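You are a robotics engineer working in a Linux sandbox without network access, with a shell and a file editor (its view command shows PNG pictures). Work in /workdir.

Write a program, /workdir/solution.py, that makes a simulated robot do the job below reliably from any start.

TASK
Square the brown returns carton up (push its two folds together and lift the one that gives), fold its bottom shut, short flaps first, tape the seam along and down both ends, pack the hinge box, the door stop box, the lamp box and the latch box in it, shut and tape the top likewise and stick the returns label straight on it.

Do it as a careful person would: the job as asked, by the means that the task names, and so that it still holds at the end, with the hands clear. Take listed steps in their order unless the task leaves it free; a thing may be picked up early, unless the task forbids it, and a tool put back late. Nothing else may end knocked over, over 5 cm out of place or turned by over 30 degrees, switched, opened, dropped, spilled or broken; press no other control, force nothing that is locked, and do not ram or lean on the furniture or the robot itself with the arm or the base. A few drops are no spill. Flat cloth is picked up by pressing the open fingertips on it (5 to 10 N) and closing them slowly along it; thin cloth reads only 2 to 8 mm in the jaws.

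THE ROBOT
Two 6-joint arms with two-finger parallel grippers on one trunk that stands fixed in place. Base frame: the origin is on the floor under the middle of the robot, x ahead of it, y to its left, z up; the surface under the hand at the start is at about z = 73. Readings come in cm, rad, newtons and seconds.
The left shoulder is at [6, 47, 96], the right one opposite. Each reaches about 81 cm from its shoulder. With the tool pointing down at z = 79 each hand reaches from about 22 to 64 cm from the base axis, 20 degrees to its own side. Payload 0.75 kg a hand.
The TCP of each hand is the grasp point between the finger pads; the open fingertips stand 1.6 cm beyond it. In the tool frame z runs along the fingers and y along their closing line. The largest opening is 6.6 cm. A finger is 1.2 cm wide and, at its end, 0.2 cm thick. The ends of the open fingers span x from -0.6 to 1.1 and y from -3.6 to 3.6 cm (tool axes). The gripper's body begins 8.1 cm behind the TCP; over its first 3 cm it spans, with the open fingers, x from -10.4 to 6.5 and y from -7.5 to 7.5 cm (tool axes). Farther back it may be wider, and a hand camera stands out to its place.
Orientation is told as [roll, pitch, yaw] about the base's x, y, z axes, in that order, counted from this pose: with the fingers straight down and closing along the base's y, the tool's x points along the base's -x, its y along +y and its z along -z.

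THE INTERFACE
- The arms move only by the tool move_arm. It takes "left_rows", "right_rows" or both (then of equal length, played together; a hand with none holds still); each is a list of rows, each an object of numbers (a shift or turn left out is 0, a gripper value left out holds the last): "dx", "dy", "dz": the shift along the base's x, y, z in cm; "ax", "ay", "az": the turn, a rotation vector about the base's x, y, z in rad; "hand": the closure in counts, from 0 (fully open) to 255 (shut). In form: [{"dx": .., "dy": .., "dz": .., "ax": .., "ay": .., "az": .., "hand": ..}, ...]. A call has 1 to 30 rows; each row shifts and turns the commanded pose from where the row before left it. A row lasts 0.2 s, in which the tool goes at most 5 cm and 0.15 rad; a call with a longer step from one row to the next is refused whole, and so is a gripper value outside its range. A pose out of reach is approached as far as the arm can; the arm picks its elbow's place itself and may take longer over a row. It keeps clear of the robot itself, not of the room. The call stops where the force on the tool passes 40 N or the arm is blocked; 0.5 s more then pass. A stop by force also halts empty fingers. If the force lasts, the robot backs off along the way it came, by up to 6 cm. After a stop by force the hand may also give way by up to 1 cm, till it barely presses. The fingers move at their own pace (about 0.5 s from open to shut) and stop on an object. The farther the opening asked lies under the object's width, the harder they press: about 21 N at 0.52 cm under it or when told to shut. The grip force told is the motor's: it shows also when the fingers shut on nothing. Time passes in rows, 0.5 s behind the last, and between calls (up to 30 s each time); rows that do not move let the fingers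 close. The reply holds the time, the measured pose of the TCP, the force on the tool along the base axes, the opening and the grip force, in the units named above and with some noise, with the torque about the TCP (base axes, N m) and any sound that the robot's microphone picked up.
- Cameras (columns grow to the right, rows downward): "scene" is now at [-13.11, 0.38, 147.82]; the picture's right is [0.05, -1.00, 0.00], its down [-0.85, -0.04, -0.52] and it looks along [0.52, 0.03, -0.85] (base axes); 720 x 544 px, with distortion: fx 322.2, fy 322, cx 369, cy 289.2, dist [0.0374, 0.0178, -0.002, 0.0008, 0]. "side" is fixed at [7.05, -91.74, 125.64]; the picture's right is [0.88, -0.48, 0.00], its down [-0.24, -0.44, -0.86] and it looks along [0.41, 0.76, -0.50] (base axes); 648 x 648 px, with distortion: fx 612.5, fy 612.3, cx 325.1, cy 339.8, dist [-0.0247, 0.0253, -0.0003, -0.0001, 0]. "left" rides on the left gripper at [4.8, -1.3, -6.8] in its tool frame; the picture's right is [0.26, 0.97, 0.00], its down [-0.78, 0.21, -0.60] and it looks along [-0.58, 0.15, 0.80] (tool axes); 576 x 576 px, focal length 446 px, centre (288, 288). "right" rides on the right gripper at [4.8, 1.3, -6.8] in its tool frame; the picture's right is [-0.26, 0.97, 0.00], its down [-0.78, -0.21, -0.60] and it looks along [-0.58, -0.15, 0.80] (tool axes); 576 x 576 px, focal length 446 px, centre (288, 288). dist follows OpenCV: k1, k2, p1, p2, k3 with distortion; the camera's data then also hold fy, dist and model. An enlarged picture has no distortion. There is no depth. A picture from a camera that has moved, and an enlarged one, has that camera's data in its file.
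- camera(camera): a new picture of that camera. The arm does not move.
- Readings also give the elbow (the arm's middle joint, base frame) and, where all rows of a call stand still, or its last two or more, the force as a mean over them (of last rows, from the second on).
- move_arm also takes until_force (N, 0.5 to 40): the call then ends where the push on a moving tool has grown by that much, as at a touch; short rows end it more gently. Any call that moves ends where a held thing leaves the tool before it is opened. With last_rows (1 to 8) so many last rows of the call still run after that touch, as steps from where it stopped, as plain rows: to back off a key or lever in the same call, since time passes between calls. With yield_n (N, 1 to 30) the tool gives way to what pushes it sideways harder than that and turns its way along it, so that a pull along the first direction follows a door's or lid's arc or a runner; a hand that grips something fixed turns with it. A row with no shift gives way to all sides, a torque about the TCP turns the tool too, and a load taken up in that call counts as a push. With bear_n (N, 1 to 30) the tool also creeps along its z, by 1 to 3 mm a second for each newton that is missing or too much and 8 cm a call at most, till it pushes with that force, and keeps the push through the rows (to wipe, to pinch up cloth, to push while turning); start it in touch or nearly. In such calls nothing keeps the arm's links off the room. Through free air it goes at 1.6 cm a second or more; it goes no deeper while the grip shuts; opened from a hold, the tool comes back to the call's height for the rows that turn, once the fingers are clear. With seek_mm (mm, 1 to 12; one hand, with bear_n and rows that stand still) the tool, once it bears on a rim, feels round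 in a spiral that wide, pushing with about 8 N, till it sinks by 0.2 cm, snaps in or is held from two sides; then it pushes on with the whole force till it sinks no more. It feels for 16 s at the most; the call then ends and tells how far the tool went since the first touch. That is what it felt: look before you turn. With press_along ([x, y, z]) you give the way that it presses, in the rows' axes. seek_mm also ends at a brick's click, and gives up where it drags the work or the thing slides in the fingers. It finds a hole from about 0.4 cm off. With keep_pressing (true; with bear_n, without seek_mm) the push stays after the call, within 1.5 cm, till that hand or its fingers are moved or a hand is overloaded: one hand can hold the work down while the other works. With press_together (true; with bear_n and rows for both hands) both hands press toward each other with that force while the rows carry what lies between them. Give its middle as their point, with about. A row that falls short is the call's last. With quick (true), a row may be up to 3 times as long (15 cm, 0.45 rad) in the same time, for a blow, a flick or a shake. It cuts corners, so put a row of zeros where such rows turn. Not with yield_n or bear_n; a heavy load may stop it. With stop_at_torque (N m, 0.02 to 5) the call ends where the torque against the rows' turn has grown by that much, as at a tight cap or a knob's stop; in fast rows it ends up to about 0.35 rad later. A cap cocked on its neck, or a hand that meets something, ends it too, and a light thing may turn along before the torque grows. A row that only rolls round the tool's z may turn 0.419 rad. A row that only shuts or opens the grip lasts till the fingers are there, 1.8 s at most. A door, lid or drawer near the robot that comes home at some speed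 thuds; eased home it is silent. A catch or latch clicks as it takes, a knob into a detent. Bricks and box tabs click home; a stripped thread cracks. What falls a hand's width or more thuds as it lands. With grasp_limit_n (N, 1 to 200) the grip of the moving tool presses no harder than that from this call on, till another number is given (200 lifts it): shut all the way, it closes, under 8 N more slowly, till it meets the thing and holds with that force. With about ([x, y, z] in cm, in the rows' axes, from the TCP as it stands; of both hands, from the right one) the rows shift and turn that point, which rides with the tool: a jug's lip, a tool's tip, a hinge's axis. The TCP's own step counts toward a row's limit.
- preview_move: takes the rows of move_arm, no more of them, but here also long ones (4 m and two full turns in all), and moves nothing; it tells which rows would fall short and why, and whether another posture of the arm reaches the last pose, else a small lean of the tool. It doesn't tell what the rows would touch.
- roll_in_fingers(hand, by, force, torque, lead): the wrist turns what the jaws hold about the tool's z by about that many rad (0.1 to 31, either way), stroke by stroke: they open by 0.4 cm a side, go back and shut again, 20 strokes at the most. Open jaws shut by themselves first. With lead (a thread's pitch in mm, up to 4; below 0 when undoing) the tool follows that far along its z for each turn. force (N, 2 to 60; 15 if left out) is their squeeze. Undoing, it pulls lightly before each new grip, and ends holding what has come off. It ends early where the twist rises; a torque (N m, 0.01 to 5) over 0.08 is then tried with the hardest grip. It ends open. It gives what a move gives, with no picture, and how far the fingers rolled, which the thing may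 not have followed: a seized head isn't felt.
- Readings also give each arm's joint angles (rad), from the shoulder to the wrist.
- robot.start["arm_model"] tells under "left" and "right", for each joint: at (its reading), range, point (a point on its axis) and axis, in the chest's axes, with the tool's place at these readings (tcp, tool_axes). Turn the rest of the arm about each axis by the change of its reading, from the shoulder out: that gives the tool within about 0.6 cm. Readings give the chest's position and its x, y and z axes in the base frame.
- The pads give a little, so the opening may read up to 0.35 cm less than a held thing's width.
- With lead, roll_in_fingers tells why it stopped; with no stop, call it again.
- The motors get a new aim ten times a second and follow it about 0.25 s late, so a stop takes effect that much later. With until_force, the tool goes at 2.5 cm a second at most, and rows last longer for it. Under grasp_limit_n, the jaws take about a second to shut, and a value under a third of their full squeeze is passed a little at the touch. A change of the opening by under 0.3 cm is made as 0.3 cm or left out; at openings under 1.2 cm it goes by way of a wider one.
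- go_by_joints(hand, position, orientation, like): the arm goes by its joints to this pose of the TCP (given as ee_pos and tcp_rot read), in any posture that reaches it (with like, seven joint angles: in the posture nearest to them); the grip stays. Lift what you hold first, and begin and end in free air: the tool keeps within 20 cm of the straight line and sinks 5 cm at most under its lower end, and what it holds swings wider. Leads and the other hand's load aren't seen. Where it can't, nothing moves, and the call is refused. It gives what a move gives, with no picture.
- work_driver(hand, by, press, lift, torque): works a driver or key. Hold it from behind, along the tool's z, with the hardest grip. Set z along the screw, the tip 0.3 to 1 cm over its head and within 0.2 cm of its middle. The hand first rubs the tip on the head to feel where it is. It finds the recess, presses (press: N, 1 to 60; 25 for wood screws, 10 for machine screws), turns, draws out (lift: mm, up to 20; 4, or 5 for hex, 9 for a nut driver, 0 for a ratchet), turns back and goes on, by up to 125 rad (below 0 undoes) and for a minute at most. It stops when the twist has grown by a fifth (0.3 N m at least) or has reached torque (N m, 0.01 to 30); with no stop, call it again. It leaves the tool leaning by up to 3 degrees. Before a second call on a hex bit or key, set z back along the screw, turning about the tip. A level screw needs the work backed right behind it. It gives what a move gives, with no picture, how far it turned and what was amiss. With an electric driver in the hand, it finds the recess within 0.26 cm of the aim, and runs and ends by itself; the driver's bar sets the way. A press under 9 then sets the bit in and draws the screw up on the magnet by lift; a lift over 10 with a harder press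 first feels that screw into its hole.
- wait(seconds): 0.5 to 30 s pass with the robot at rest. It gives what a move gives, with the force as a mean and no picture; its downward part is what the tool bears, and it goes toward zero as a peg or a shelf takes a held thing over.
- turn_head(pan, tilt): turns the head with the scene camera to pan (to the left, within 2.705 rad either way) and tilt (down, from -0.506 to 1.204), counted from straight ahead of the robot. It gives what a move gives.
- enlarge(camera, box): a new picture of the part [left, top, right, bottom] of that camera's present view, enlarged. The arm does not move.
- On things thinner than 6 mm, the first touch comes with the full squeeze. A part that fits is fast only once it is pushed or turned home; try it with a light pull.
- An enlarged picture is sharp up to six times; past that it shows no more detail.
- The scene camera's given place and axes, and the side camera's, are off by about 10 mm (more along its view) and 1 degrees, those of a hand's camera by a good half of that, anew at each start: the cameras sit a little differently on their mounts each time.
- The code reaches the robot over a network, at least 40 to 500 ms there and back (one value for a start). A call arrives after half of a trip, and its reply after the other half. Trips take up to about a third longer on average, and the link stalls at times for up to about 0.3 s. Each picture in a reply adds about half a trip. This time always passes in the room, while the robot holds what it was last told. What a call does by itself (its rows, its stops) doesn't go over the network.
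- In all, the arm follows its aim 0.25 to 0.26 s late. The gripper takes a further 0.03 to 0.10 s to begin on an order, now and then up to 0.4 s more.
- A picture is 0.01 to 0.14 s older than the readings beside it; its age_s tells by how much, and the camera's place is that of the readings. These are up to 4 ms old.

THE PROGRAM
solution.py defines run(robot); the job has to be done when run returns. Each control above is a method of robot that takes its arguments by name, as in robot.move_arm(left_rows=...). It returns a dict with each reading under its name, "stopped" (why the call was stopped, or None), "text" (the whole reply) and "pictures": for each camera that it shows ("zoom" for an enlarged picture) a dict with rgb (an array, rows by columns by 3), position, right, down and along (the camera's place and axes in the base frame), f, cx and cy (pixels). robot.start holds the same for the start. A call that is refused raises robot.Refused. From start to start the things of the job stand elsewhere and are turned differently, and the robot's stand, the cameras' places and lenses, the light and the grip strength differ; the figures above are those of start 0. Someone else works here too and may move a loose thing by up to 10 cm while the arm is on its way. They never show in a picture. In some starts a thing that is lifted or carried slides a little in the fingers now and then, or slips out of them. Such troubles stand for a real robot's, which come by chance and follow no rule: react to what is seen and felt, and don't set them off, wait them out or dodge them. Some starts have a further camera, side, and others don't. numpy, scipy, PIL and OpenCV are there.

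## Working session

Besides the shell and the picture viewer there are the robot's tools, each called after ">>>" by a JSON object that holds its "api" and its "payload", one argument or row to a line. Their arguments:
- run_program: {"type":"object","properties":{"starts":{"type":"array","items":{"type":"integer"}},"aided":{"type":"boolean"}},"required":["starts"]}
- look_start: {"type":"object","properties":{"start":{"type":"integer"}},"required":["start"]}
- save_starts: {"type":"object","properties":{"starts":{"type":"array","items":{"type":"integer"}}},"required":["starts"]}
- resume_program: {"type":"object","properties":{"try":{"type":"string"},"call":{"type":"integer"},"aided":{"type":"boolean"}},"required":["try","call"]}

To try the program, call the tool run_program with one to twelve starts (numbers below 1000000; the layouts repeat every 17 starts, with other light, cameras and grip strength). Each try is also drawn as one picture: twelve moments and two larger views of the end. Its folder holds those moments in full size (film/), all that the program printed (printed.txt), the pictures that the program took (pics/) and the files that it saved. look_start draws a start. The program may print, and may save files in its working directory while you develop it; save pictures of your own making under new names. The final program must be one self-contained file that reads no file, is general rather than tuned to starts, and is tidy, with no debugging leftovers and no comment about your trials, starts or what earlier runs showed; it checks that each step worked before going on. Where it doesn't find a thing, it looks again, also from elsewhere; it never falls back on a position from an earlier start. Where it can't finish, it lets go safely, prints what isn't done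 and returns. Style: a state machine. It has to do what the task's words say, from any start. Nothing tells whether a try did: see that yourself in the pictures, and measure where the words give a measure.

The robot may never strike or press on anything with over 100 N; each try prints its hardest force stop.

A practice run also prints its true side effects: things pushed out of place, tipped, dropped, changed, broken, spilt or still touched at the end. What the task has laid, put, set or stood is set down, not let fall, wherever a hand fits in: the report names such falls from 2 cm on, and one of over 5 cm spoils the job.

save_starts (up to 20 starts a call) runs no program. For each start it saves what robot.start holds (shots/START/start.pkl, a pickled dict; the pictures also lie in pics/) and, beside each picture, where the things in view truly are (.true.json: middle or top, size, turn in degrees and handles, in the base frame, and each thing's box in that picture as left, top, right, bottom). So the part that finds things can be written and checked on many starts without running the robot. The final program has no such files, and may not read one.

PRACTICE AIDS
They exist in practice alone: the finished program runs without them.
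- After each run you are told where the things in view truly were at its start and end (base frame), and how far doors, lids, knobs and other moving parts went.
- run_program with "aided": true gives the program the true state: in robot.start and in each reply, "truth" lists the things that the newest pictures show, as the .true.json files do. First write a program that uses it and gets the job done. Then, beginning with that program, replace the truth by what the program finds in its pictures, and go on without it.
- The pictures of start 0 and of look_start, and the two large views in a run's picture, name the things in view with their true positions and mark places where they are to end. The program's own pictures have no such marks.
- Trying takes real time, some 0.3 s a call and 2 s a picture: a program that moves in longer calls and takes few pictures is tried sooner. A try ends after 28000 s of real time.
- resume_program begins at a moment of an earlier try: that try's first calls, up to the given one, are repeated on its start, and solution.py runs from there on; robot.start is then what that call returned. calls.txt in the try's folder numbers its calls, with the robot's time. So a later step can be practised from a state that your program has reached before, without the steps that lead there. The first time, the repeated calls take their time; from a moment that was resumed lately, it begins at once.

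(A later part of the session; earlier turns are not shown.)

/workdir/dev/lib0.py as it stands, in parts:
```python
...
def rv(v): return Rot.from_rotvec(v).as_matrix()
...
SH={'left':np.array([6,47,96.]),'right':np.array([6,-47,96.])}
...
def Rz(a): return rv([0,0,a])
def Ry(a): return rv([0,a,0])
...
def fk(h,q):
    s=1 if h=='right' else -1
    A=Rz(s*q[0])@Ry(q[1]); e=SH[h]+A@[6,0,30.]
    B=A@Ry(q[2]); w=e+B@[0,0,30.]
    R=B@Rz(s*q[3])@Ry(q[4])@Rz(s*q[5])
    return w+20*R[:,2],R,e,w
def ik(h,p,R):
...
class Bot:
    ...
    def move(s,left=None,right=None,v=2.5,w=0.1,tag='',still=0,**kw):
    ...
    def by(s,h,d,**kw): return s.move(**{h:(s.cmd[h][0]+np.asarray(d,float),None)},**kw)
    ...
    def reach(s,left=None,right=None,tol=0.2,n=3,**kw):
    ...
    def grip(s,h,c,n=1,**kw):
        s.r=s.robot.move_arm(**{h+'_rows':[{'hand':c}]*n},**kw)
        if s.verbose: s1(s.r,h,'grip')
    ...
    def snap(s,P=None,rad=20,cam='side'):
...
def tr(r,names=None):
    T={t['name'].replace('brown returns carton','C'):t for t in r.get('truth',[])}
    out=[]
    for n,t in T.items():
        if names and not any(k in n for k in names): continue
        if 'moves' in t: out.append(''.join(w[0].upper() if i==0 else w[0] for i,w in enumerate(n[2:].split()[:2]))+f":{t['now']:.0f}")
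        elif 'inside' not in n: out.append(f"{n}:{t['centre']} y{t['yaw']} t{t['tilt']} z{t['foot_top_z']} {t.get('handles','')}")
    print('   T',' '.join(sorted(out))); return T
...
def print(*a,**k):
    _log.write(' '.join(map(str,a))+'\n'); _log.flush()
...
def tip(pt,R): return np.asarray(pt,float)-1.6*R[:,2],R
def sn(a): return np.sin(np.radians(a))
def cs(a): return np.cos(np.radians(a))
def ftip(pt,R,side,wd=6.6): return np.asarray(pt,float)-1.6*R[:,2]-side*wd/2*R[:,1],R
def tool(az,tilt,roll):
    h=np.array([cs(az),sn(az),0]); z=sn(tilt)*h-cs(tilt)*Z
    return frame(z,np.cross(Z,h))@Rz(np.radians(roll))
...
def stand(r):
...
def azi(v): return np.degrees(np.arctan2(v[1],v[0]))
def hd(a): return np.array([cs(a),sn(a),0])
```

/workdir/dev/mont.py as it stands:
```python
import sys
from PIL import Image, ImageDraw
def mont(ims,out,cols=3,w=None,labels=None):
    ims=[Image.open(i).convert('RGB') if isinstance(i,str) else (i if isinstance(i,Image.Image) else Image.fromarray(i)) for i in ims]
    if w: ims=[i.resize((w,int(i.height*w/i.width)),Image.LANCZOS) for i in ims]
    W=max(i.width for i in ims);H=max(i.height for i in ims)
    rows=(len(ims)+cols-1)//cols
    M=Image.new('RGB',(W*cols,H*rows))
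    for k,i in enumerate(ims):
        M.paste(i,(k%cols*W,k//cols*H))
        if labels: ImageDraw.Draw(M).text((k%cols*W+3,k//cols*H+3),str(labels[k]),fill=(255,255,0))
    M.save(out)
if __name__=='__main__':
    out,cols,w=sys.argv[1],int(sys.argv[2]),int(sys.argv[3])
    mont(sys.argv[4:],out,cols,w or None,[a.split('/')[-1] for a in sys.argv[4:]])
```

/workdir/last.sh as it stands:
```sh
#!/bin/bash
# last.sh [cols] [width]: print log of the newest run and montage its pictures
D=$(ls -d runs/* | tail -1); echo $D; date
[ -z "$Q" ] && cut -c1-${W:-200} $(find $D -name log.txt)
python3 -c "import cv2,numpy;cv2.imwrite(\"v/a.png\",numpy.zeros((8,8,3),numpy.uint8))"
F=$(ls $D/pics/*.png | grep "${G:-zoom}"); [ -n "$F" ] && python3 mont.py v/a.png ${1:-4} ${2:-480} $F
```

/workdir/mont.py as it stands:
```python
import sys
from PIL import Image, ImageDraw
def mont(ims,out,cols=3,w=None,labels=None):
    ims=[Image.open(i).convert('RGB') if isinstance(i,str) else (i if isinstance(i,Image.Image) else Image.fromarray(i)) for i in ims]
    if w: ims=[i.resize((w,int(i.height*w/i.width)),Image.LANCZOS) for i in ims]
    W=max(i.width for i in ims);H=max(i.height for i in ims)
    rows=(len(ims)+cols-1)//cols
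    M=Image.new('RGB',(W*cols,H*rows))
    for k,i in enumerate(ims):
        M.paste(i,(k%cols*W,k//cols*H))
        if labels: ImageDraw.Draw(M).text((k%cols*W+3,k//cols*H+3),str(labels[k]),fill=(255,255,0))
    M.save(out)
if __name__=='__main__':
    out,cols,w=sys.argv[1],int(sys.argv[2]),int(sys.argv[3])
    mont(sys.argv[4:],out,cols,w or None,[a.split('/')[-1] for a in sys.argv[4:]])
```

View /workdir/v/a.png

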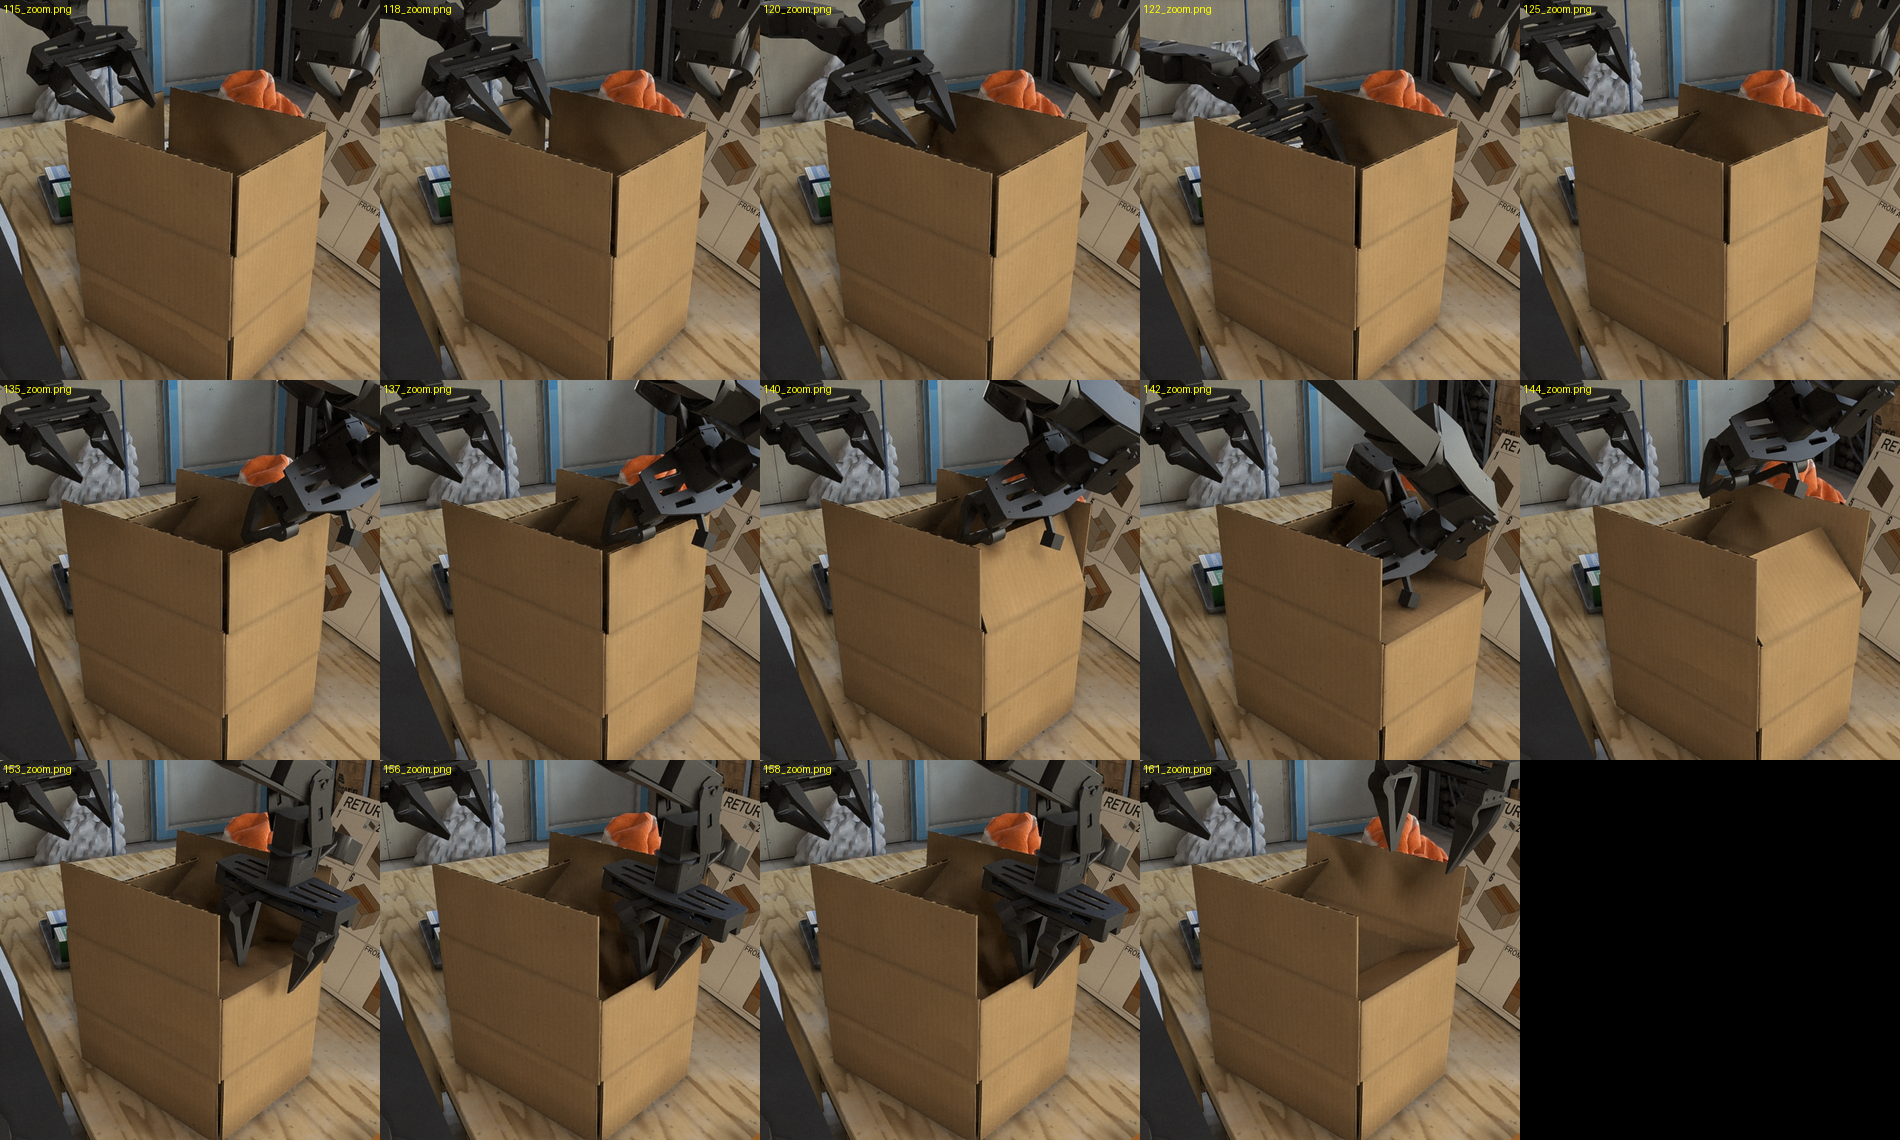

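```bash
cd /workdir
tail -3 runs/035_start14/calls.txt; cat > dev/e1.py <<'E'
def run(robot):
    b=Bot(robot); b.snap()
    def see():
        global Cc,e,m,az
        L,A,R_,B,th,e,m=stand(robot.camera(camera='scene')); Cc=(L+R_)/2; az=azi(e)
    P=lambda s,t,z:Cc+s*e+t*m+(91.6+z)*Z
    look=lambda:tr(b.snap(Cc+92*Z,22),['C'])
    see()
    b.grip('right',255); b.grip('left',255)
    an=lambda a,r=4.5,dz=0:tip(P(-12+r*sn(a)-.7*cs(a),-4,-.35+r*cs(a)+.7*sn(a)+dz),tool(az,60,0))
    b.reach(left=an(25)); o=b.cmd['left'][0]-an(25)[0]
    b.move(left=[(an(a)[0]+o,None) for a in(50,70,90,110)],v=1); look()
    b.by('left',[0,0,-.4]); look()
    see()
    rp=lambda t,z:tip(P(-1,t,z),tool(az+180,20,0))
    b.move(right=[(b.cmd['right'][0]+[0,-3,3],None),rp(11,13)])
    b.reach(right=rp(10.5,6.8)); orr=b.cmd['right'][0]-rp(10.5,6.8)[0]
    RP=lambda a,ld=0:(rp(8.5-6.5*sn(a)+.4*cs(a)-ld*cs(a),6.5*cs(a)+.2*sn(a))[0]+orr,None)
    b.move(right=[RP(a,1.5) for a in(0,15,30)],v=1.5); look()
    b.move(right=[RP(a,1.5) for a in(45,60,75,90)],v=1.5); look()
    b.by('right',[0,0,-.5]); look()
    b.move(left=[an(60,6,1),an(0,9)]); b.grip('left',0)
    see()
    lp=lambda t,z:ftip(P(-6,t,z),tool(az,58,0),-1)
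    b.move(left=[lp(-10.5,11)])
    b.reach(left=lp(-10.5,5.5)); ol=b.cmd['left'][0]-lp(-10.5,5.5)[0]; look()
    LP=lambda a,ld=0:(lp(-8.5+5.3*sn(a)-.2*cs(a)+ld*cs(a),5.3*cs(a)+.5*sn(a))[0]+ol,None)
    b.move(left=[LP(a,2) for a in(0,15,30)],v=1.5); look()
    b.move(left=[LP(a,2) for a in(45,60,75,90)],v=1.5); look()
    b.by('left',[0,0,-.6]); look()
    b.by('right',[0,-2,10]); look()
E
cat dev/lib0.py dev/e1.py > solution.py
```

```text
137 160.7 s camera
138 177.3 s wait
139 177.3 s camera
```

>>> {"api": "resume_program", "payload": {
  "try": "035_start14",
  "call": 129,
  "aided": true
}}

```text
start 14: the program ran to its end; ended at 178 s after 39 calls; force stops 0; side effects: returns carton left bottom is still touched; returns carton front bottom is still touched; picture: runs/036_start14/film.png
truly, at the start (base frame, cm): brown returns carton middle [42.0, -11.8, 73.2], turned -90.0 degrees; hinge box middle [32.9, 24.1, 74.9], turned -95.0 degrees; brown returns carton inside top [37.5, -11.8, 81.8], turned -90.0 degrees; door stop box middle [31.9, 13.9, 75.4], turned -95.0 degrees; lamp box middle [40.7, 23.3, 76.3], turned -95.0 degrees; latch box middle [39.9, 13.1, 75.1], turned -95.0 degrees; returns label middle [51.9, 15.7, 80.5], turned -90.0 degrees; brown returns carton left bottom flap middle [33.0, -8.3, 73.9], turned to 0.0 degrees (shut 90.0, open 0.0); brown returns carton front bottom flap middle [32.6, -11.8, 73.2], turned to 0.0 degrees (shut 90.0, open 0.0); brown returns carton left wall middle [42.0, -8.3, 73.9], turned to 2.0 degrees (shut 90.0, open 0.0); brown returns carton back bottom flap middle [32.6, -28.8, 74.2], turned to 0.0 degrees (shut 90.0, open 0.0); brown returns carton back wall middle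 [42.0, -28.8, 74.2], turned to 178.0 degrees (shut 90.0, open 0.0); brown returns carton left top flap middle [51.0, -8.3, 73.9], turned to 0.0 degrees (shut 90.0, open 0.0); brown returns carton front top flap middle [51.4, -11.8, 73.2], turned to 0.0 degrees (shut 90.0, open 0.0); brown returns carton right bottom flap middle [33.0, -32.3, 73.5], turned to -0.0 degrees (shut 90.0, open 0.0); spares tray middle [36.4, 18.5, 73.6], turned -95.0 degrees
truly, at the end (base frame, cm): brown returns carton middle [22.4, -27.2, 86.3], turned -90.0 degrees; hinge box middle [32.9, 24.1, 74.9], turned -95.0 degrees; brown returns carton inside top [31.0, -27.2, 90.9], turned -90.0 degrees; door stop box middle [31.9, 13.9, 75.4], turned -95.0 degrees; lamp box middle [40.7, 23.3, 76.3], turned -95.0 degrees; latch box middle [39.9, 13.1, 75.1], turned -95.0 degrees; returns label middle [51.9, 15.7, 80.5], turned -90.0 degrees; brown returns carton left bottom flap middle [30.9, -19.5, 92.0], turned to 78.3 degrees (shut 90.0, open 0.0); brown returns carton back bottom flap middle [39.4, -27.8, 96.0], turned to 1.9 degrees (shut 90.0, open 0.0); brown returns carton front bottom flap middle [22.4, -27.2, 95.7], turned to 2.3 degrees (shut 90.0, open 0.0); brown returns carton left wall middle [31.2, -15.3, 86.5], turned to 88.1 degrees (shut 90.0, open 0.0); brown returns carton back wall middle [39.8, -27.8, 86.6], turned to 91.9 degrees (shut 90.0, open 0.0); brown returns carton right bottom flap middle [31.0, -35.4, 91.5], turned to 85.6 degrees (shut 90.0, open 0.0); brown returns carton left top flap middle [31.4, -15.4, 77.5], turned to 1.5 degrees (shut 90.0, open 0.0); brown returns carton front top flap middle [22.1, -27.2, 76.9], turned to -6.7 degrees (shut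 90.0, open 0.0); brown returns carton right wall middle [31.0, -39.7, 86.5], turned to 88.1 degrees (shut 90.0, open 0.0)
truly, parts that move: brown returns carton left bottom flap turns from 90 (shut) to 0 (open) degrees: 0 at the start, 0 to 94.3 on the way, 78.3 at the end; brown returns carton front bottom flap turns from 90 (shut) to 0 (open) degrees: 0 at the start, -0.5 to 2.4 on the way, 2.3 at the end; brown returns carton left wall turns from 90 (shut) to 0 (open) degrees: 2 at the start, 2 to 92.1 on the way, 88.1 at the end; brown returns carton back bottom flap turns from 90 (shut) to 0 (open) degrees: 0 at the start, -6.3 to 10.3 on the way, 1.9 at the end; brown returns carton back wall turns from 90 (shut) to 0 (open) degrees: 178 at the start, 87.9 to 178 on the way, 91.9 at the end; brown returns carton left top flap turns from 90 (shut) to 0 (open) degrees: 0 at the start, -1.4 to 1.5 on the way, 1.5 at the end; brown returns carton front top flap turns from 90 (shut) to 0 (open) degrees: 0 at the start, -6.7 to 7.1 on the way, -6.7 at the end; brown returns carton right bottom flap turns from 90 (shut) to 0 (open) degrees: -0 at the start, -0.1 to 155.4 on the way, 85.6 at the end
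```

```bash
cd /workdir; ./last.sh 4 400
```

```text
runs/036_start14
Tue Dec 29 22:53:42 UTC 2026
grip t=144.5 r p[42.58, -34.72, 104.84] r[0.1, 0.031, 0.389] F[1.8, -0.6, -2.5] T[0.02, 0.02, -0.06] w0.0 g24.9 
grip t=145.7 l p[30.5, -7.87, 101.5] r[0.004, -0.963, -1.161] F[-0.7, 2.9, -1.3] T[-0.07, -0.07, -0.01] w0.0 g23.0 
 reach1 [ 0.17 -0.05  0.09] t=147.9 l p[28.41, -14.92, 96.51] r[-0.002, -1.047, -1.145] F[-1.6, 9.3, -0.1] T[-0.09, 0.05, -0.06] w0.0 g22.1 
 t=150.2 l p[29.52, -18.27, 92.9] r[0.003, -1.079, -1.159] F[-0.5, 0.9, 5.8] T[0.06, -0.06, 0.06] w0.0 g22.5 
   T Bb:-6 Bw:92 C:[28.8, -27.9, 86.6] y-66.0 t90 z[81.6, 91.7]  Fb:-0 Ft:1 Lb:84 Lt:-1 Lw:88 Rb:100 Rw:88
 t=151.1 l p[29.49, -18.35, 92.73] r[0.004, -1.084, -1.159] F[-1.1, 1.4, 5.2] T[0.02, -0.03, 0.0] w0.0 g22.2 
   T Bb:-6 Bw:92 C:[28.8, -27.9, 86.6] y-66.0 t90 z[81.6, 91.7]  Fb:-0 Ft:1 Lb:88 Lt:-1 Lw:88 Rb:93 Rw:88
 t=155.7 r p[46.55, -20.12, 106.5] r[0.021, -0.387, 1.97] F[-10.5, -4.8, -4.1] T[-0.05, -0.03, -0.07] w0.0 g24.7 
 reach2 [ 0.12 -0.04  0.05] t=158.3 r p[46.35, -19.97, 99.95] r[0.007, -0.391, 1.976] F[4.4, -0.1, 2.9] T[-0.01, 0.11, 0.0] w0.0 g24.2 
 t=160.3 r p[40.87, -22.42, 98.64] r[0.014, -0.388, 1.971] F[8.8, 2.8, 3.0] T[-0.13, 0.09, 0.04] w0.0 g24.2 
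   T Bb:4 Bt:-0 Bw:88 C:[23.5, -28.3, 86.6] y-78.0 t90 z[81.5, 91.7]  Fb:-0 Ft:7 Lb:93 Lt:-1 Lw:92 Rb:86 Rw:92
 t=162.6 r p[38.62, -23.52, 94.14] r[-0.012, -0.387, 1.985] F[3.1, -1.7, 10.3] T[-0.31, 0.31, 0.14] w0.0 g24.4 
   T Bb:7 Bt:-0 Bw:92 C:[20.2, -27.8, 86.5] y-81.0 t89 z[81.3, 91.7]  Fb:-0 Ft:2 Lb:94 Lt:0 Lw:88 Rb:86 Rw:88
 t=163.4 r p[38.88, -23.71, 94.05] r[-0.019, -0.386, 1.983] F[2.9, -4.3, 14.4] T[-0.4, 0.44, 0.18] w0.0 g24.0 
   T Bb:8 Bt:-0 Bw:92 C:[20.4, -27.8, 86.6] y-81.0 t90 z[81.5, 91.7]  Fb:-0 Ft:2 Lb:94 Lt:0 Lw:88 Rb:86 Rw:88
 t=165.2 l p[27.99, -13.61, 100.21] r[0.014, -1.042, -1.155] F[3.7, -8.7, -0.9] T[-0.09, -0.07, -0.06] w0.0 g23.2 
grip t=166.8 l p[28.02, -13.56, 100.19] r[0.017, -1.044, -1.155] F[0.6, -1.4, 1.0] T[0.16, -0.04, 0.02] w6.58 g0.2 
 t=168.5 l p[21.15, -20.53, 103.23] r[-0.005, -1.007, -1.387] F[-2.8, 12.1, -1.6] T[-0.08, -0.03, 0.06] w6.58 g0.1 
 reach2 [-0.32 -0.05 -0.3 ] t=171.9 l p[20.32, -20.7, 97.65] r[-0.007, -1.019, -1.396] F[-0.2, -2.9, 2.8] T[0.07, 0.07, 0.0] w6.58 g0.2 
   T Bb:9 Bt:-0 Bw:92 C:[20.4, -27.9, 86.6] y-80.0 t90 z[81.6, 91.7]  Fb:-0 Lb:64 Lt:0 Lw:88 Rb:86 Rw:88
 t=173.6 l p[22.42, -20.41, 97.36] r[-0.028, -1.021, -1.435] F[-9.6, 9.1, 3.4] T[-0.08, 0.14, -0.04] w6.59 g0.3 
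   T Bb:9 Bt:0 Bw:92 C:[20.5, -27.8, 86.6] y-80.0 t90 z[81.6, 91.7]  Fb:2 Lb:64 Lt:0 Lw:88 Rb:86 Rw:88
 t=175.0 l p[22.45, -21.02, 95.42] r[-0.014, -1.063, -1.47] F[-10.8, 4.3, 12.9] T[0.11, -0.04, -0.02] w6.58 g0.1 
   T Bb:9 Bt:2 Bw:92 C:[20.7, -27.8, 86.6] y-81.0 t90 z[81.6, 91.7]  Fb:2 Lb:64 Lt:0 Lw:88 Rb:86 Rw:88
 t=175.9 l p[22.61, -21.16, 95.02] r[-0.003, -1.072, -1.474] F[-6.3, -3.0, 11.7] T[0.01, -0.01, -0.19] w6.59 g1.0 
   T Bb:10 Bt:3 Bw:92 C:[20.9, -27.8, 86.6] y-81.0 t90 z[81.6, 91.7]  Fb:2 Lb:68 Lt:0 Lw:88 Rb:86 Rw:88
 t=177.5 r p[38.06, -25.08, 102.04] r[0.033, -0.389, 1.979] F[-0.4, -1.0, -4.3] T[0.06, -0.06, 0.01] w0.0 g24.4 
   T Bb:2 Bw:92 C:[22.4, -27.2, 86.3] y-90.0 t89 z[81.2, 91.3]  Fb:2 Ft:-6 Lb:78 Lt:2 Lw:88 Rb:86 Rw:88
```

View /workdir/v/a.png

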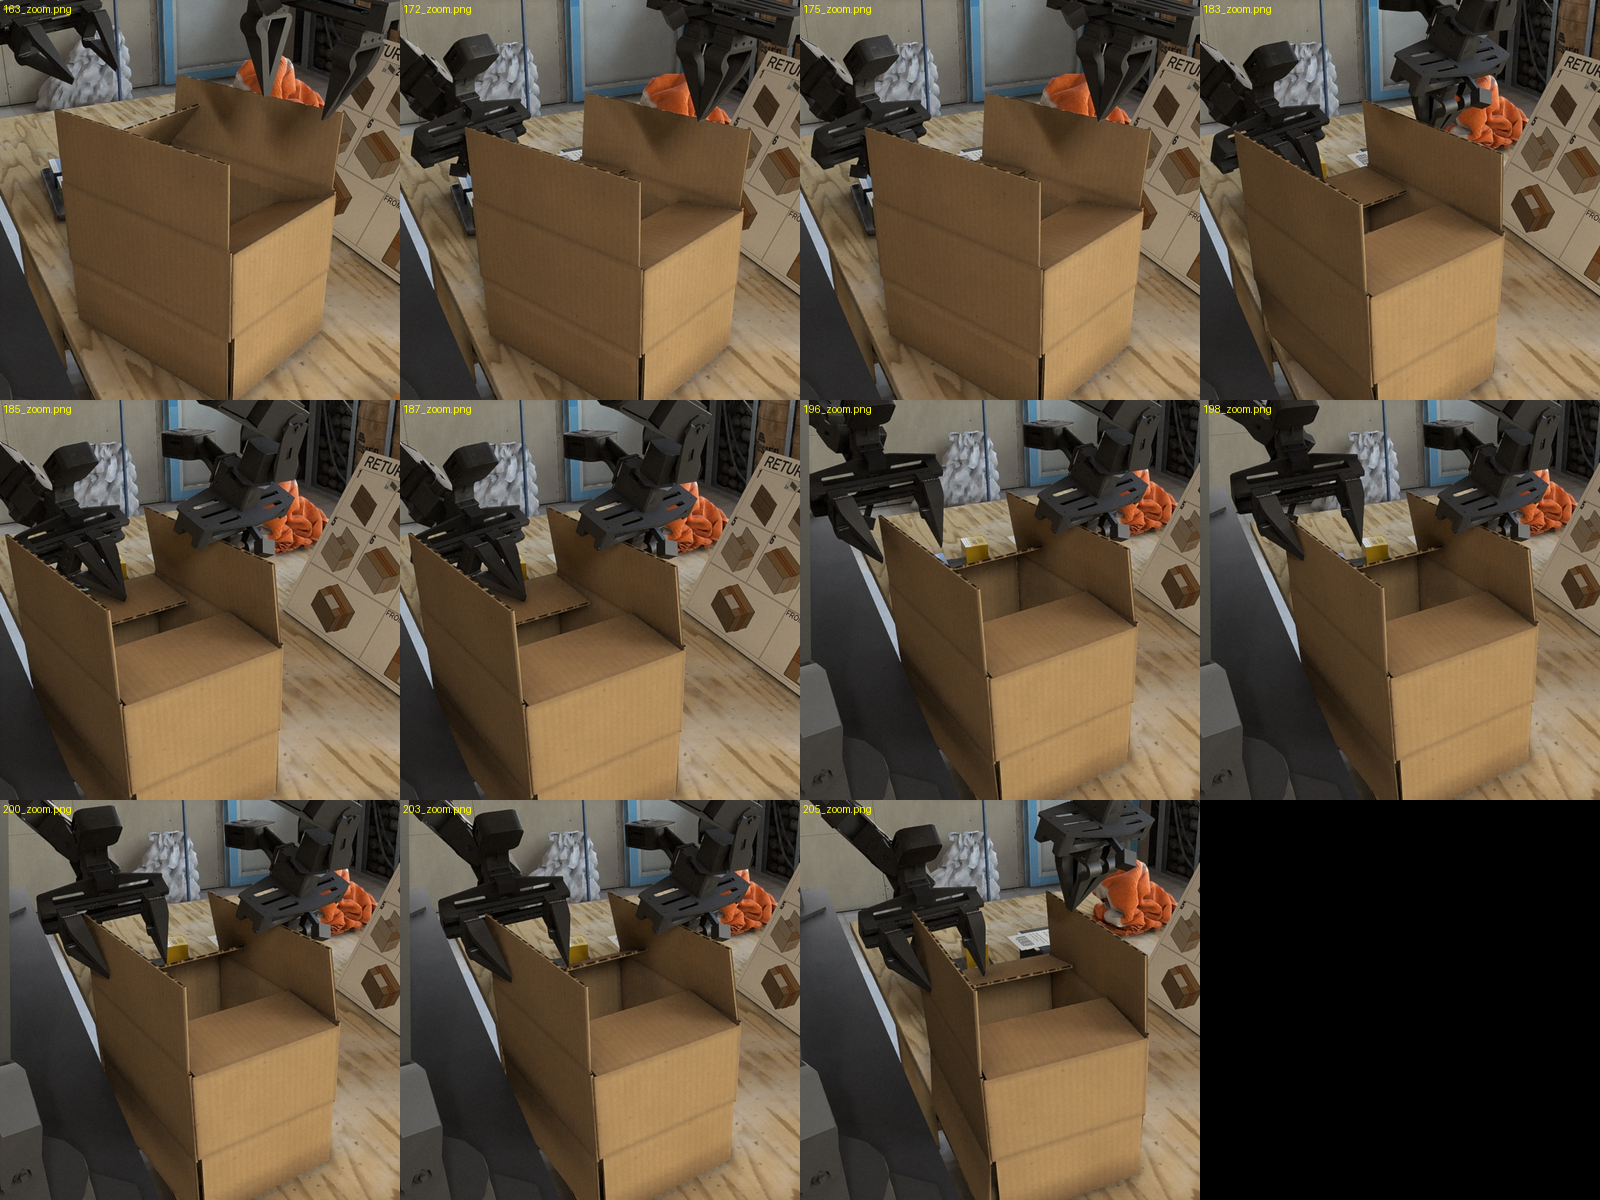

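```bash
cd /workdir
cat >> dev/lib0.py <<'E'
KJ=np.array([85,270,200,55,75,22.])
def jac(h,q,pt=None):
    s=1 if h=='right' else -1
    A=Rz(s*q[0]); A2=A@Ry(q[1]); B=A2@Ry(q[2]); C=B@Rz(s*q[3]); p,R,e,w=fk(h,q); pt=p if pt is None else pt
    ax=[s*Z,A@Y,A@Y,s*B@Z,C@Y,s*R@Z]; o=[SH[h],SH[h],e,w,w,w]
    return np.array([np.r_[np.cross(a,(pt-x)/100),a] for a,x in zip(ax,o)]).T
def give(h,pose,F,pt=None):
    "command that makes the hand push with F (at pt) while it stands at pose"
    p,R=pose; q=ik(h,p,R)
    if not q: return pose
    d=jac(h,q[0])@((jac(h,q[0],pt)[:3].T@np.asarray(F,float))/KJ)
    return p+100*d[:3],rv(d[3:])@R
E
cat > dev/e1.py <<'E'
def run(robot):
    b=Bot(robot); b.snap()
    def see():
        global Cc,e,m,az
        L,A,R_,B,th,e,m=stand(robot.camera(camera='scene')); Cc=(L+R_)/2; az=azi(e)
    P=lambda s,t,z:Cc+s*e+t*m+(91.6+z)*Z
    look=lambda:tr(b.snap(Cc+92*Z,22),['C'])
    see()
    b.grip('left',255)
    an=lambda a,r=4.5,dz=0:tip(P(-12+r*sn(a)-.7*cs(a),-4,-.35+r*cs(a)+.7*sn(a)+dz),tool(az,60,0))
    b.reach(left=an(25))
    b.move(left=[give('left',an(a),-f*Z) for a,f in((50,3),(70,5),(90,7),(100,8))],v=1); look()
    see()
    def ep(a,T,dz=0):
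        R=tool(az+90,T,0); return P(0,8.5-8.5*sn(a),8.5*cs(a)+dz)-R@[1.43,0,-.79],R
    def fp(a,T,r=6): return tip(P(0,8.5-r*sn(a)+.6*cs(a),r*cs(a)+.3*sn(a)),tool(az+90,T,0))
    b.move(right=[(b.cmd['right'][0]+[0,0,4],None),ep(0,45,5)])
    b.reach(right=ep(0,45,1.5)); look()
    G=lambda p,f:give('right',p,-f*Z)
    b.move(right=G(ep(0,45),9),v=1); look()
    b.move(right=[G(ep(a,T),f) for a,T,f in((15,45,9),(30,40,8))],v=1); look()
    b.move(right=[G(ep(45,30),7),G(fp(60,20),7)],v=1); look()
    b.move(right=[G(fp(75,10),8),G(fp(90,5),18)],v=1); look()
    b.move(left=[an(60,6,1),an(0,9)]); b.grip('left',0)
    see()
    lp=lambda t,z:ftip(P(-6,t,z),tool(az,58,0),-1)
    b.move(left=[lp(-10.5,11)])
    b.reach(left=lp(-10.5,5.5)); look()
    LP=lambda a,f:give('left',lp(-8.5+5.3*sn(a)-.2*cs(a),5.3*cs(a)+.5*sn(a)),f*(cs(a)*m-sn(a)*Z))
    b.move(left=[LP(a,f) for a,f in((0,4),(15,8),(30,10))],v=1.5); look()
    b.move(left=[LP(a,10) for a in(45,60,75,90)],v=1.5); look()
    b.move(left=LP(90,18),v=1); look()
    b.by('right',[0,-2,12]); look()
E
cat dev/lib0.py dev/e1.py > solution.py; cat > dev/t1.py <<'E'
from geo import *
Cc=np.array([36.7,-24.4,0]); e=hd(-66); m=hd(24); az=-66
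P=lambda s,t,z:Cc+s*e+t*m+(91.6+z)*Z
def ep(a,T,dz=0):
    R=tool(az+90,T,0); return P(0,8.5-8.5*sn(a),8.5*cs(a)+dz)-R@[1.43,0,-.79],R
def fp(a,T,r=6): return tip(P(0,8.5-r*sn(a)+.6*cs(a),r*cs(a)+.3*sn(a)),tool(az+90,T,0))
for p in(ep(0,45,5),ep(0,45),ep(30,40),fp(60,20),fp(90,5)): print(ik('right',*p)[0],give('right',p,-10*Z)[0]-p[0])
p=ftip(P(-6,-3.3,0),tool(az,58,0),-1); print(ik('left',*p),give('left',p,-10*Z)[0]-p[0],give('left',p,10*m)[0]-p[0])
E
python3 dev/t1.py
```

```text
[ 0.66 -0.04  1.83 -0.3   0.6   0.42] [-0.41 -0.34 -2.02]
[ 0.66  0.01  1.94 -0.4   0.45  0.54] [-0.5  -0.47 -1.93]
[ 0.68 -0.08  2.05 -0.35  0.51  0.51] [-0.54 -0.49 -1.69]
[ 0.66  0.01  1.92 -0.11  0.87  0.29] [-0.55 -0.39 -1.29]
[ 0.63  0.17  1.79 -0.02  1.1   0.22] [-0.44 -0.31 -1.05]
[array([ 1.17,  0.77,  1.15, -0.08,  0.21,  0.08])] [-0.28  0.75 -3.23] [ 5.38  2.33 -0.05]
```

>>> {"api": "resume_program", "payload": {
  "try": "035_start14",
  "call": 129,
  "aided": true
}}

```text
start 14: the program ran to its end; ended at 177 s after 38 calls; force stops 0; side effects: returns carton front bottom is still touched; picture: runs/037_start14/film.png
truly, at the start (base frame, cm): brown returns carton middle [42.0, -11.8, 73.2], turned -90.0 degrees; hinge box middle [32.9, 24.1, 74.9], turned -95.0 degrees; brown returns carton inside top [37.5, -11.8, 81.8], turned -90.0 degrees; door stop box middle [31.9, 13.9, 75.4], turned -95.0 degrees; lamp box middle [40.7, 23.3, 76.3], turned -95.0 degrees; latch box middle [39.9, 13.1, 75.1], turned -95.0 degrees; returns label middle [51.9, 15.7, 80.5], turned -90.0 degrees; brown returns carton left bottom flap middle [33.0, -8.3, 73.9], turned to 0.0 degrees (shut 90.0, open 0.0); brown returns carton front bottom flap middle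 [32.6, -11.8, 73.2], turned to 0.0 degrees (shut 90.0, open 0.0); brown returns carton left wall middle [42.0, -8.3, 73.9], turned to 2.0 degrees (shut 90.0, open 0.0); brown returns carton back bottom flap middle [32.6, -28.8, 74.2], turned to 0.0 degrees (shut 90.0, open 0.0); brown returns carton back wall middle [42.0, -28.8, 74.2], turned to 178.0 degrees (shut 90.0, open 0.0); brown returns carton left top flap middle [51.0, -8.3, 73.9], turned to 0.0 degrees (shut 90.0, open 0.0); brown returns carton front top flap middle [51.4, -11.8, 73.2], turned to 0.0 degrees (shut 90.0, open 0.0); brown returns carton right bottom flap middle [33.0, -32.3, 73.5], turned to -0.0 degrees (shut 90.0, open 0.0); spares tray middle [36.4, 18.5, 73.6], turned -95.0 degrees
truly, at the end (base frame, cm): brown returns carton middle [19.4, -26.3, 86.2], turned -83.0 degrees; hinge box middle [32.9, 24.1, 74.9], turned -95.0 degrees; brown returns carton inside top [27.9, -25.3, 90.9], turned -83.0 degrees; door stop box middle [31.9, 13.9, 75.4], turned -95.0 degrees; lamp box middle [40.7, 23.3, 76.3], turned -95.0 degrees; latch box middle [39.9, 13.1, 75.1], turned -95.0 degrees; returns label middle [51.9, 15.7, 80.5], turned -90.0 degrees; brown returns carton left bottom flap middle [27.0, -17.5, 91.1], turned to 90.0 degrees (shut 90.0, open 0.0); brown returns carton left wall middle [26.6, -13.2, 86.4], turned to 90.0 degrees (shut 90.0, open 0.0); brown returns carton back bottom flap middle [35.0, -24.4, 95.8], turned to 18.8 degrees (shut 90.0, open 0.0); brown returns carton front bottom flap middle [23.6, -25.8, 91.4], turned to 90.3 degrees (shut 90.0, open 0.0); brown returns carton back wall middle [36.7, -24.3, 86.7], turned to 90.0 degrees (shut 90.0, open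 0.0); brown returns carton right bottom flap middle [28.8, -33.1, 91.1], turned to 90.1 degrees (shut 90.0, open 0.0); brown returns carton left top flap middle [26.9, -13.2, 77.4], turned to 0.3 degrees (shut 90.0, open 0.0); brown returns carton front top flap middle [19.8, -26.3, 76.8], turned to 1.3 degrees (shut 90.0, open 0.0); brown returns carton back top flap middle [36.8, -24.3, 77.3], turned to 1.5 degrees (shut 90.0, open 0.0)
truly, parts that move: brown returns carton left bottom flap turns from 90 (shut) to 0 (open) degrees: 0 at the start, 0 to 108.8 on the way, 90 at the end; brown returns carton front bottom flap turns from 90 (shut) to 0 (open) degrees: 0 at the start, -0.5 to 90.3 on the way, 90.3 at the end; brown returns carton left wall turns from 90 (shut) to 0 (open) degrees: 2 at the start, 2 to 91 on the way, 90 at the end; brown returns carton back bottom flap turns from 90 (shut) to 0 (open) degrees: 0 at the start, -6.3 to 31.6 on the way, 18.8 at the end; brown returns carton back wall turns from 90 (shut) to 0 (open) degrees: 178 at the start, 89 to 178 on the way, 90 at the end; brown returns carton left top flap turns from 90 (shut) to 0 (open) degrees: 0 at the start, -1 to 0.5 on the way, 0.3 at the end; brown returns carton front top flap turns from 90 (shut) to 0 (open) degrees: 0 at the start, 0 to 2.1 on the way, 1.3 at the end; brown returns carton right bottom flap turns from 90 (shut) to 0 (open) degrees: -0 at the start, -0 to 114.5 on the way, 90.1 at the end
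```

```bash
cd /workdir; ./last.sh 4 400
```

```text
runs/037_start14
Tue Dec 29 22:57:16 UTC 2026
grip t=144.5 l p[30.5, -7.87, 101.5] r[0.004, -0.964, -1.161] F[0.2, 2.2, -1.3] T[-0.1, -0.1, -0.01] w0.0 g22.9 
 reach1 [-0.1  -0.09  0.1 ] t=146.8 l p[28.14, -14.96, 96.52] r[0.009, -1.051, -1.163] F[0.4, 6.7, 2.2] T[-0.08, 0.01, -0.07] w0.0 g22.5 
 t=149.8 l p[29.32, -17.5, 91.17] r[0.014, -1.033, -1.169] F[-1.2, 4.1, 5.1] T[-0.12, 0.03, -0.05] w0.0 g22.1 
   T Bb:-6 Bw:92 C:[28.8, -27.7, 86.7] y-66.0 t90 z[81.6, 91.7]  Fb:-0 Ft:1 Lb:109 Lt:-1 Lw:88 Rb:86 Rw:88
 t=152.9 r p[45.92, -20.46, 106.56] r[-0.012, -0.811, 0.421] F[2.1, 1.0, 2.8] T[-0.09, 0.06, 0.01] w6.57 g0.1 
 reach1 [-0.01 -0.01  0.05] t=154.6 r p[46.02, -20.34, 102.1] r[-0.012, -0.819, 0.421] F[2.0, 0.3, 3.0] T[-0.08, 0.06, 0.0] w6.57 g0.1 
   T Bb:-6 Bt:1 Bw:92 C:[28.8, -27.7, 86.6] y-66.0 t90 z[81.6, 91.7]  Fb:-0 Ft:1 Lb:109 Lt:-1 Lw:88 Rb:86 Rw:88
 t=155.8 r p[45.8, -20.5, 101.71] r[-0.028, -0.822, 0.45] F[4.6, 4.5, 13.0] T[-0.38, -0.12, 0.1] w6.55 g0.1 
   T Bb:-6 Bt:1 Bw:92 C:[28.8, -27.7, 86.6] y-66.0 t90 z[81.6, 91.7]  Fb:-0 Ft:1 Lb:109 Lt:-1 Lw:88 Rb:86 Rw:88
 t=157.7 r p[42.33, -21.99, 101.3] r[-0.022, -0.758, 0.443] F[2.3, 2.3, 16.0] T[-0.44, -0.23, 0.03] w6.57 g0.1 
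   T Bb:20 Bt:0 Bw:92 C:[28.7, -27.8, 86.6] y-66.0 t90 z[81.6, 91.7]  Fb:-0 Ft:1 Lb:109 Lt:-1 Lw:88 Rb:87 Rw:88
 t=159.3 r p[38.79, -23.66, 96.4] r[-0.012, -0.358, 0.415] F[-3.8, -1.8, 0.5] T[0.1, 0.07, -0.17] w6.58 g0.1 
   T Bb:32 Bt:-0 Bw:91 C:[22.3, -27.3, 86.6] y-76.0 t90 z[81.6, 91.7]  Fb:-0 Ft:2 Lb:107 Lt:-1 Lw:89 Rb:87 Rw:89
 t=160.9 r p[38.08, -24.37, 93.41] r[-0.021, -0.082, 0.414] F[-3.1, -4.4, 9.6] T[0.3, 0.23, -0.1] w6.54 g0.1 
   T Bb:23 Bt:-1 Bw:89 C:[19.1, -26.4, 86.2] y-82.0 t89 z[81.2, 91.3]  Fb:-0 Ft:1 Lb:105 Lt:0 Lw:91 Rb:86 Rw:91
 t=162.8 l p[27.72, -13.47, 100.04] r[0.007, -1.042, -1.15] F[2.3, -9.3, -3.2] T[-0.08, -0.06, -0.07] w0.0 g22.7 
grip t=164.9 l p[27.57, -13.57, 100.11] r[0.002, -1.045, -1.154] F[-0.6, -1.6, 0.2] T[0.09, 0.04, 0.11] w6.59 g0.0 
 t=166.4 l p[19.73, -18.44, 103.11] r[-0.003, -1.014, -1.421] F[-3.1, 9.5, -1.2] T[-0.04, -0.03, 0.05] w6.59 g0.0 
 reach2 [ 0.02  0.08 -0.33] t=169.8 l p[19.53, -18.61, 97.62] r[0.005, -1.018, -1.433] F[1.5, -3.4, -0.2] T[-0.12, -0.04, 0.01] w6.59 g0.0 
   T Bb:23 Bt:-1 Bw:89 C:[19.1, -26.3, 86.2] y-82.0 t89 z[81.2, 91.3]  Fb:-0 Lb:85 Lw:91 Rb:86 Rt:-0 Rw:91
 t=172.0 l p[23.92, -17.88, 96.95] r[-0.024, -1.007, -1.407] F[-11.5, 7.0, 5.0] T[-0.17, 0.22, 0.0] w6.59 g0.0 
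   T Bb:24 Bt:1 Bw:90 C:[19.4, -26.1, 86.2] y-82.0 t89 z[81.2, 91.3]  Fb:32 Lb:85 Lt:0 Lw:90 Rb:86 Rw:90
 t=174.1 l p[25.82, -17.94, 95.24] r[0.014, -1.047, -1.459] F[-6.1, 10.3, 20.7] T[0.31, -0.64, 0.69] w6.55 g0.2 
   T Bb:24 Bt:2 Bw:89 C:[19.5, -26.4, 86.2] y-82.0 t89 z[81.2, 91.3]  Fb:61 Lb:87 Lt:0 Lw:91 Rb:89 Rw:91
 t=175.3 l p[25.68, -17.93, 95.1] r[0.038, -1.044, -1.492] F[-7.4, 11.6, 25.0] T[0.26, -1.08, 1.23] w6.5 g0.0 
   T Bb:25 Bt:2 Bw:89 C:[19.5, -26.3, 86.2] y-82.0 t89 z[81.2, 91.3]  Fb:62 Lb:88 Lt:0 Lw:91 Rb:88 Rw:91
 t=177.0 r p[37.83, -26.2, 103.32] r[-0.028, -0.033, 0.424] F[-1.1, 0.5, -4.1] T[0.04, -0.01, -0.06] w6.57 g0.1 
   T Bb:19 Bt:2 Bw:90 C:[19.4, -26.3, 86.2] y-83.0 t88 z[81.1, 91.3]  Fb:90 Ft:1 Lb:90 Lt:0 Lw:90 Rb:90
```

View /workdir/v/a.png

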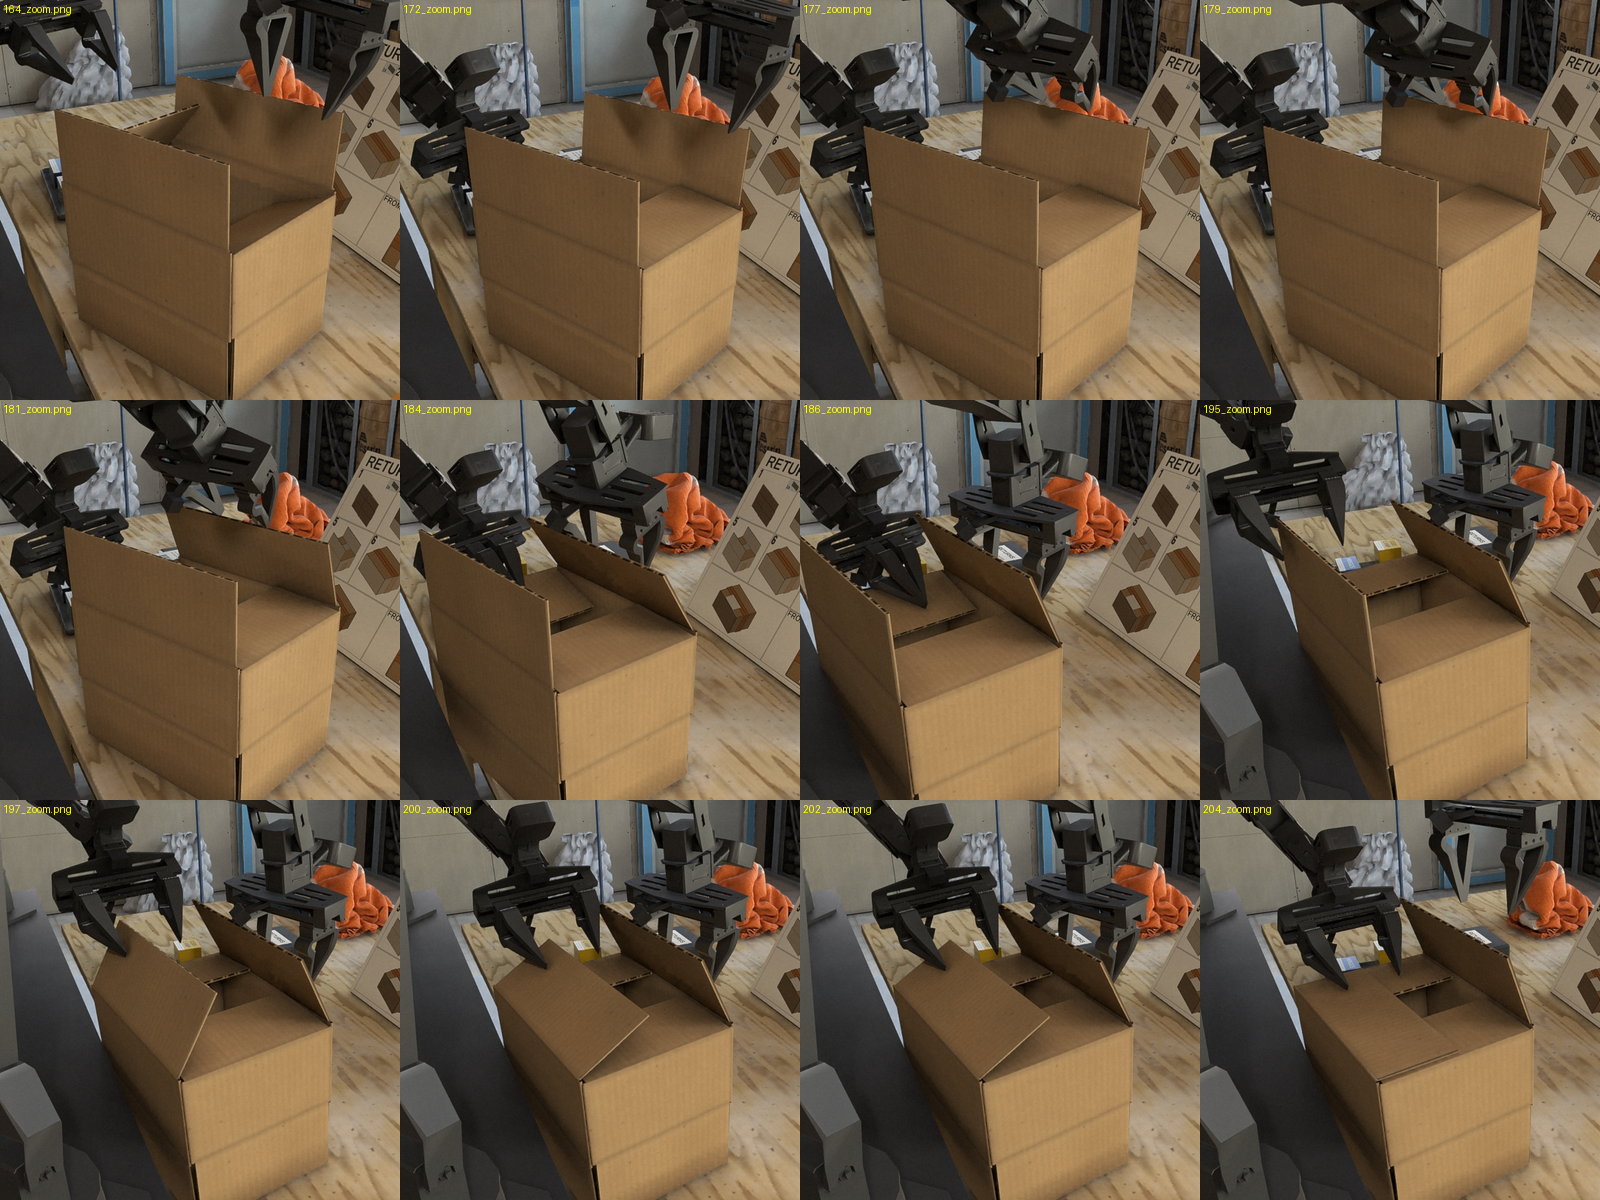

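```bash
cd /workdir; python3 - <<'E'
s=open('dev/e1.py').read()
a=s.index("    b.move(right=G(ep(0,45),9)"); c=s.index("    b.move(left=[an(60,6,1)")
s=s[:a]+"""    b.move(right=G(ep(-4,50),12),v=1)
    b.move(right=[G(ep(a,T),f) for a,T,f in((10,50,14),(20,50,15),(30,50,14))],v=1); look()
    b.move(right=[G(ep(40,50),13),G(ep(50,47),12)],v=1); look()
    b.move(right=[G(fp(65,37),12),G(fp(80,22),12)],v=1); look()
    b.move(right=[G(fp(90,8),20)],v=1); look()
"""+s[c:]
s=s.replace("ep(0,45,5)","ep(-4,50,5)").replace("ep(0,45,1.5)); look()","ep(-4,50,1.5))")
open('dev/e1.py','w').write(s)
E
cat dev/lib0.py dev/e1.py > solution.py
```

```text
(no output)
```

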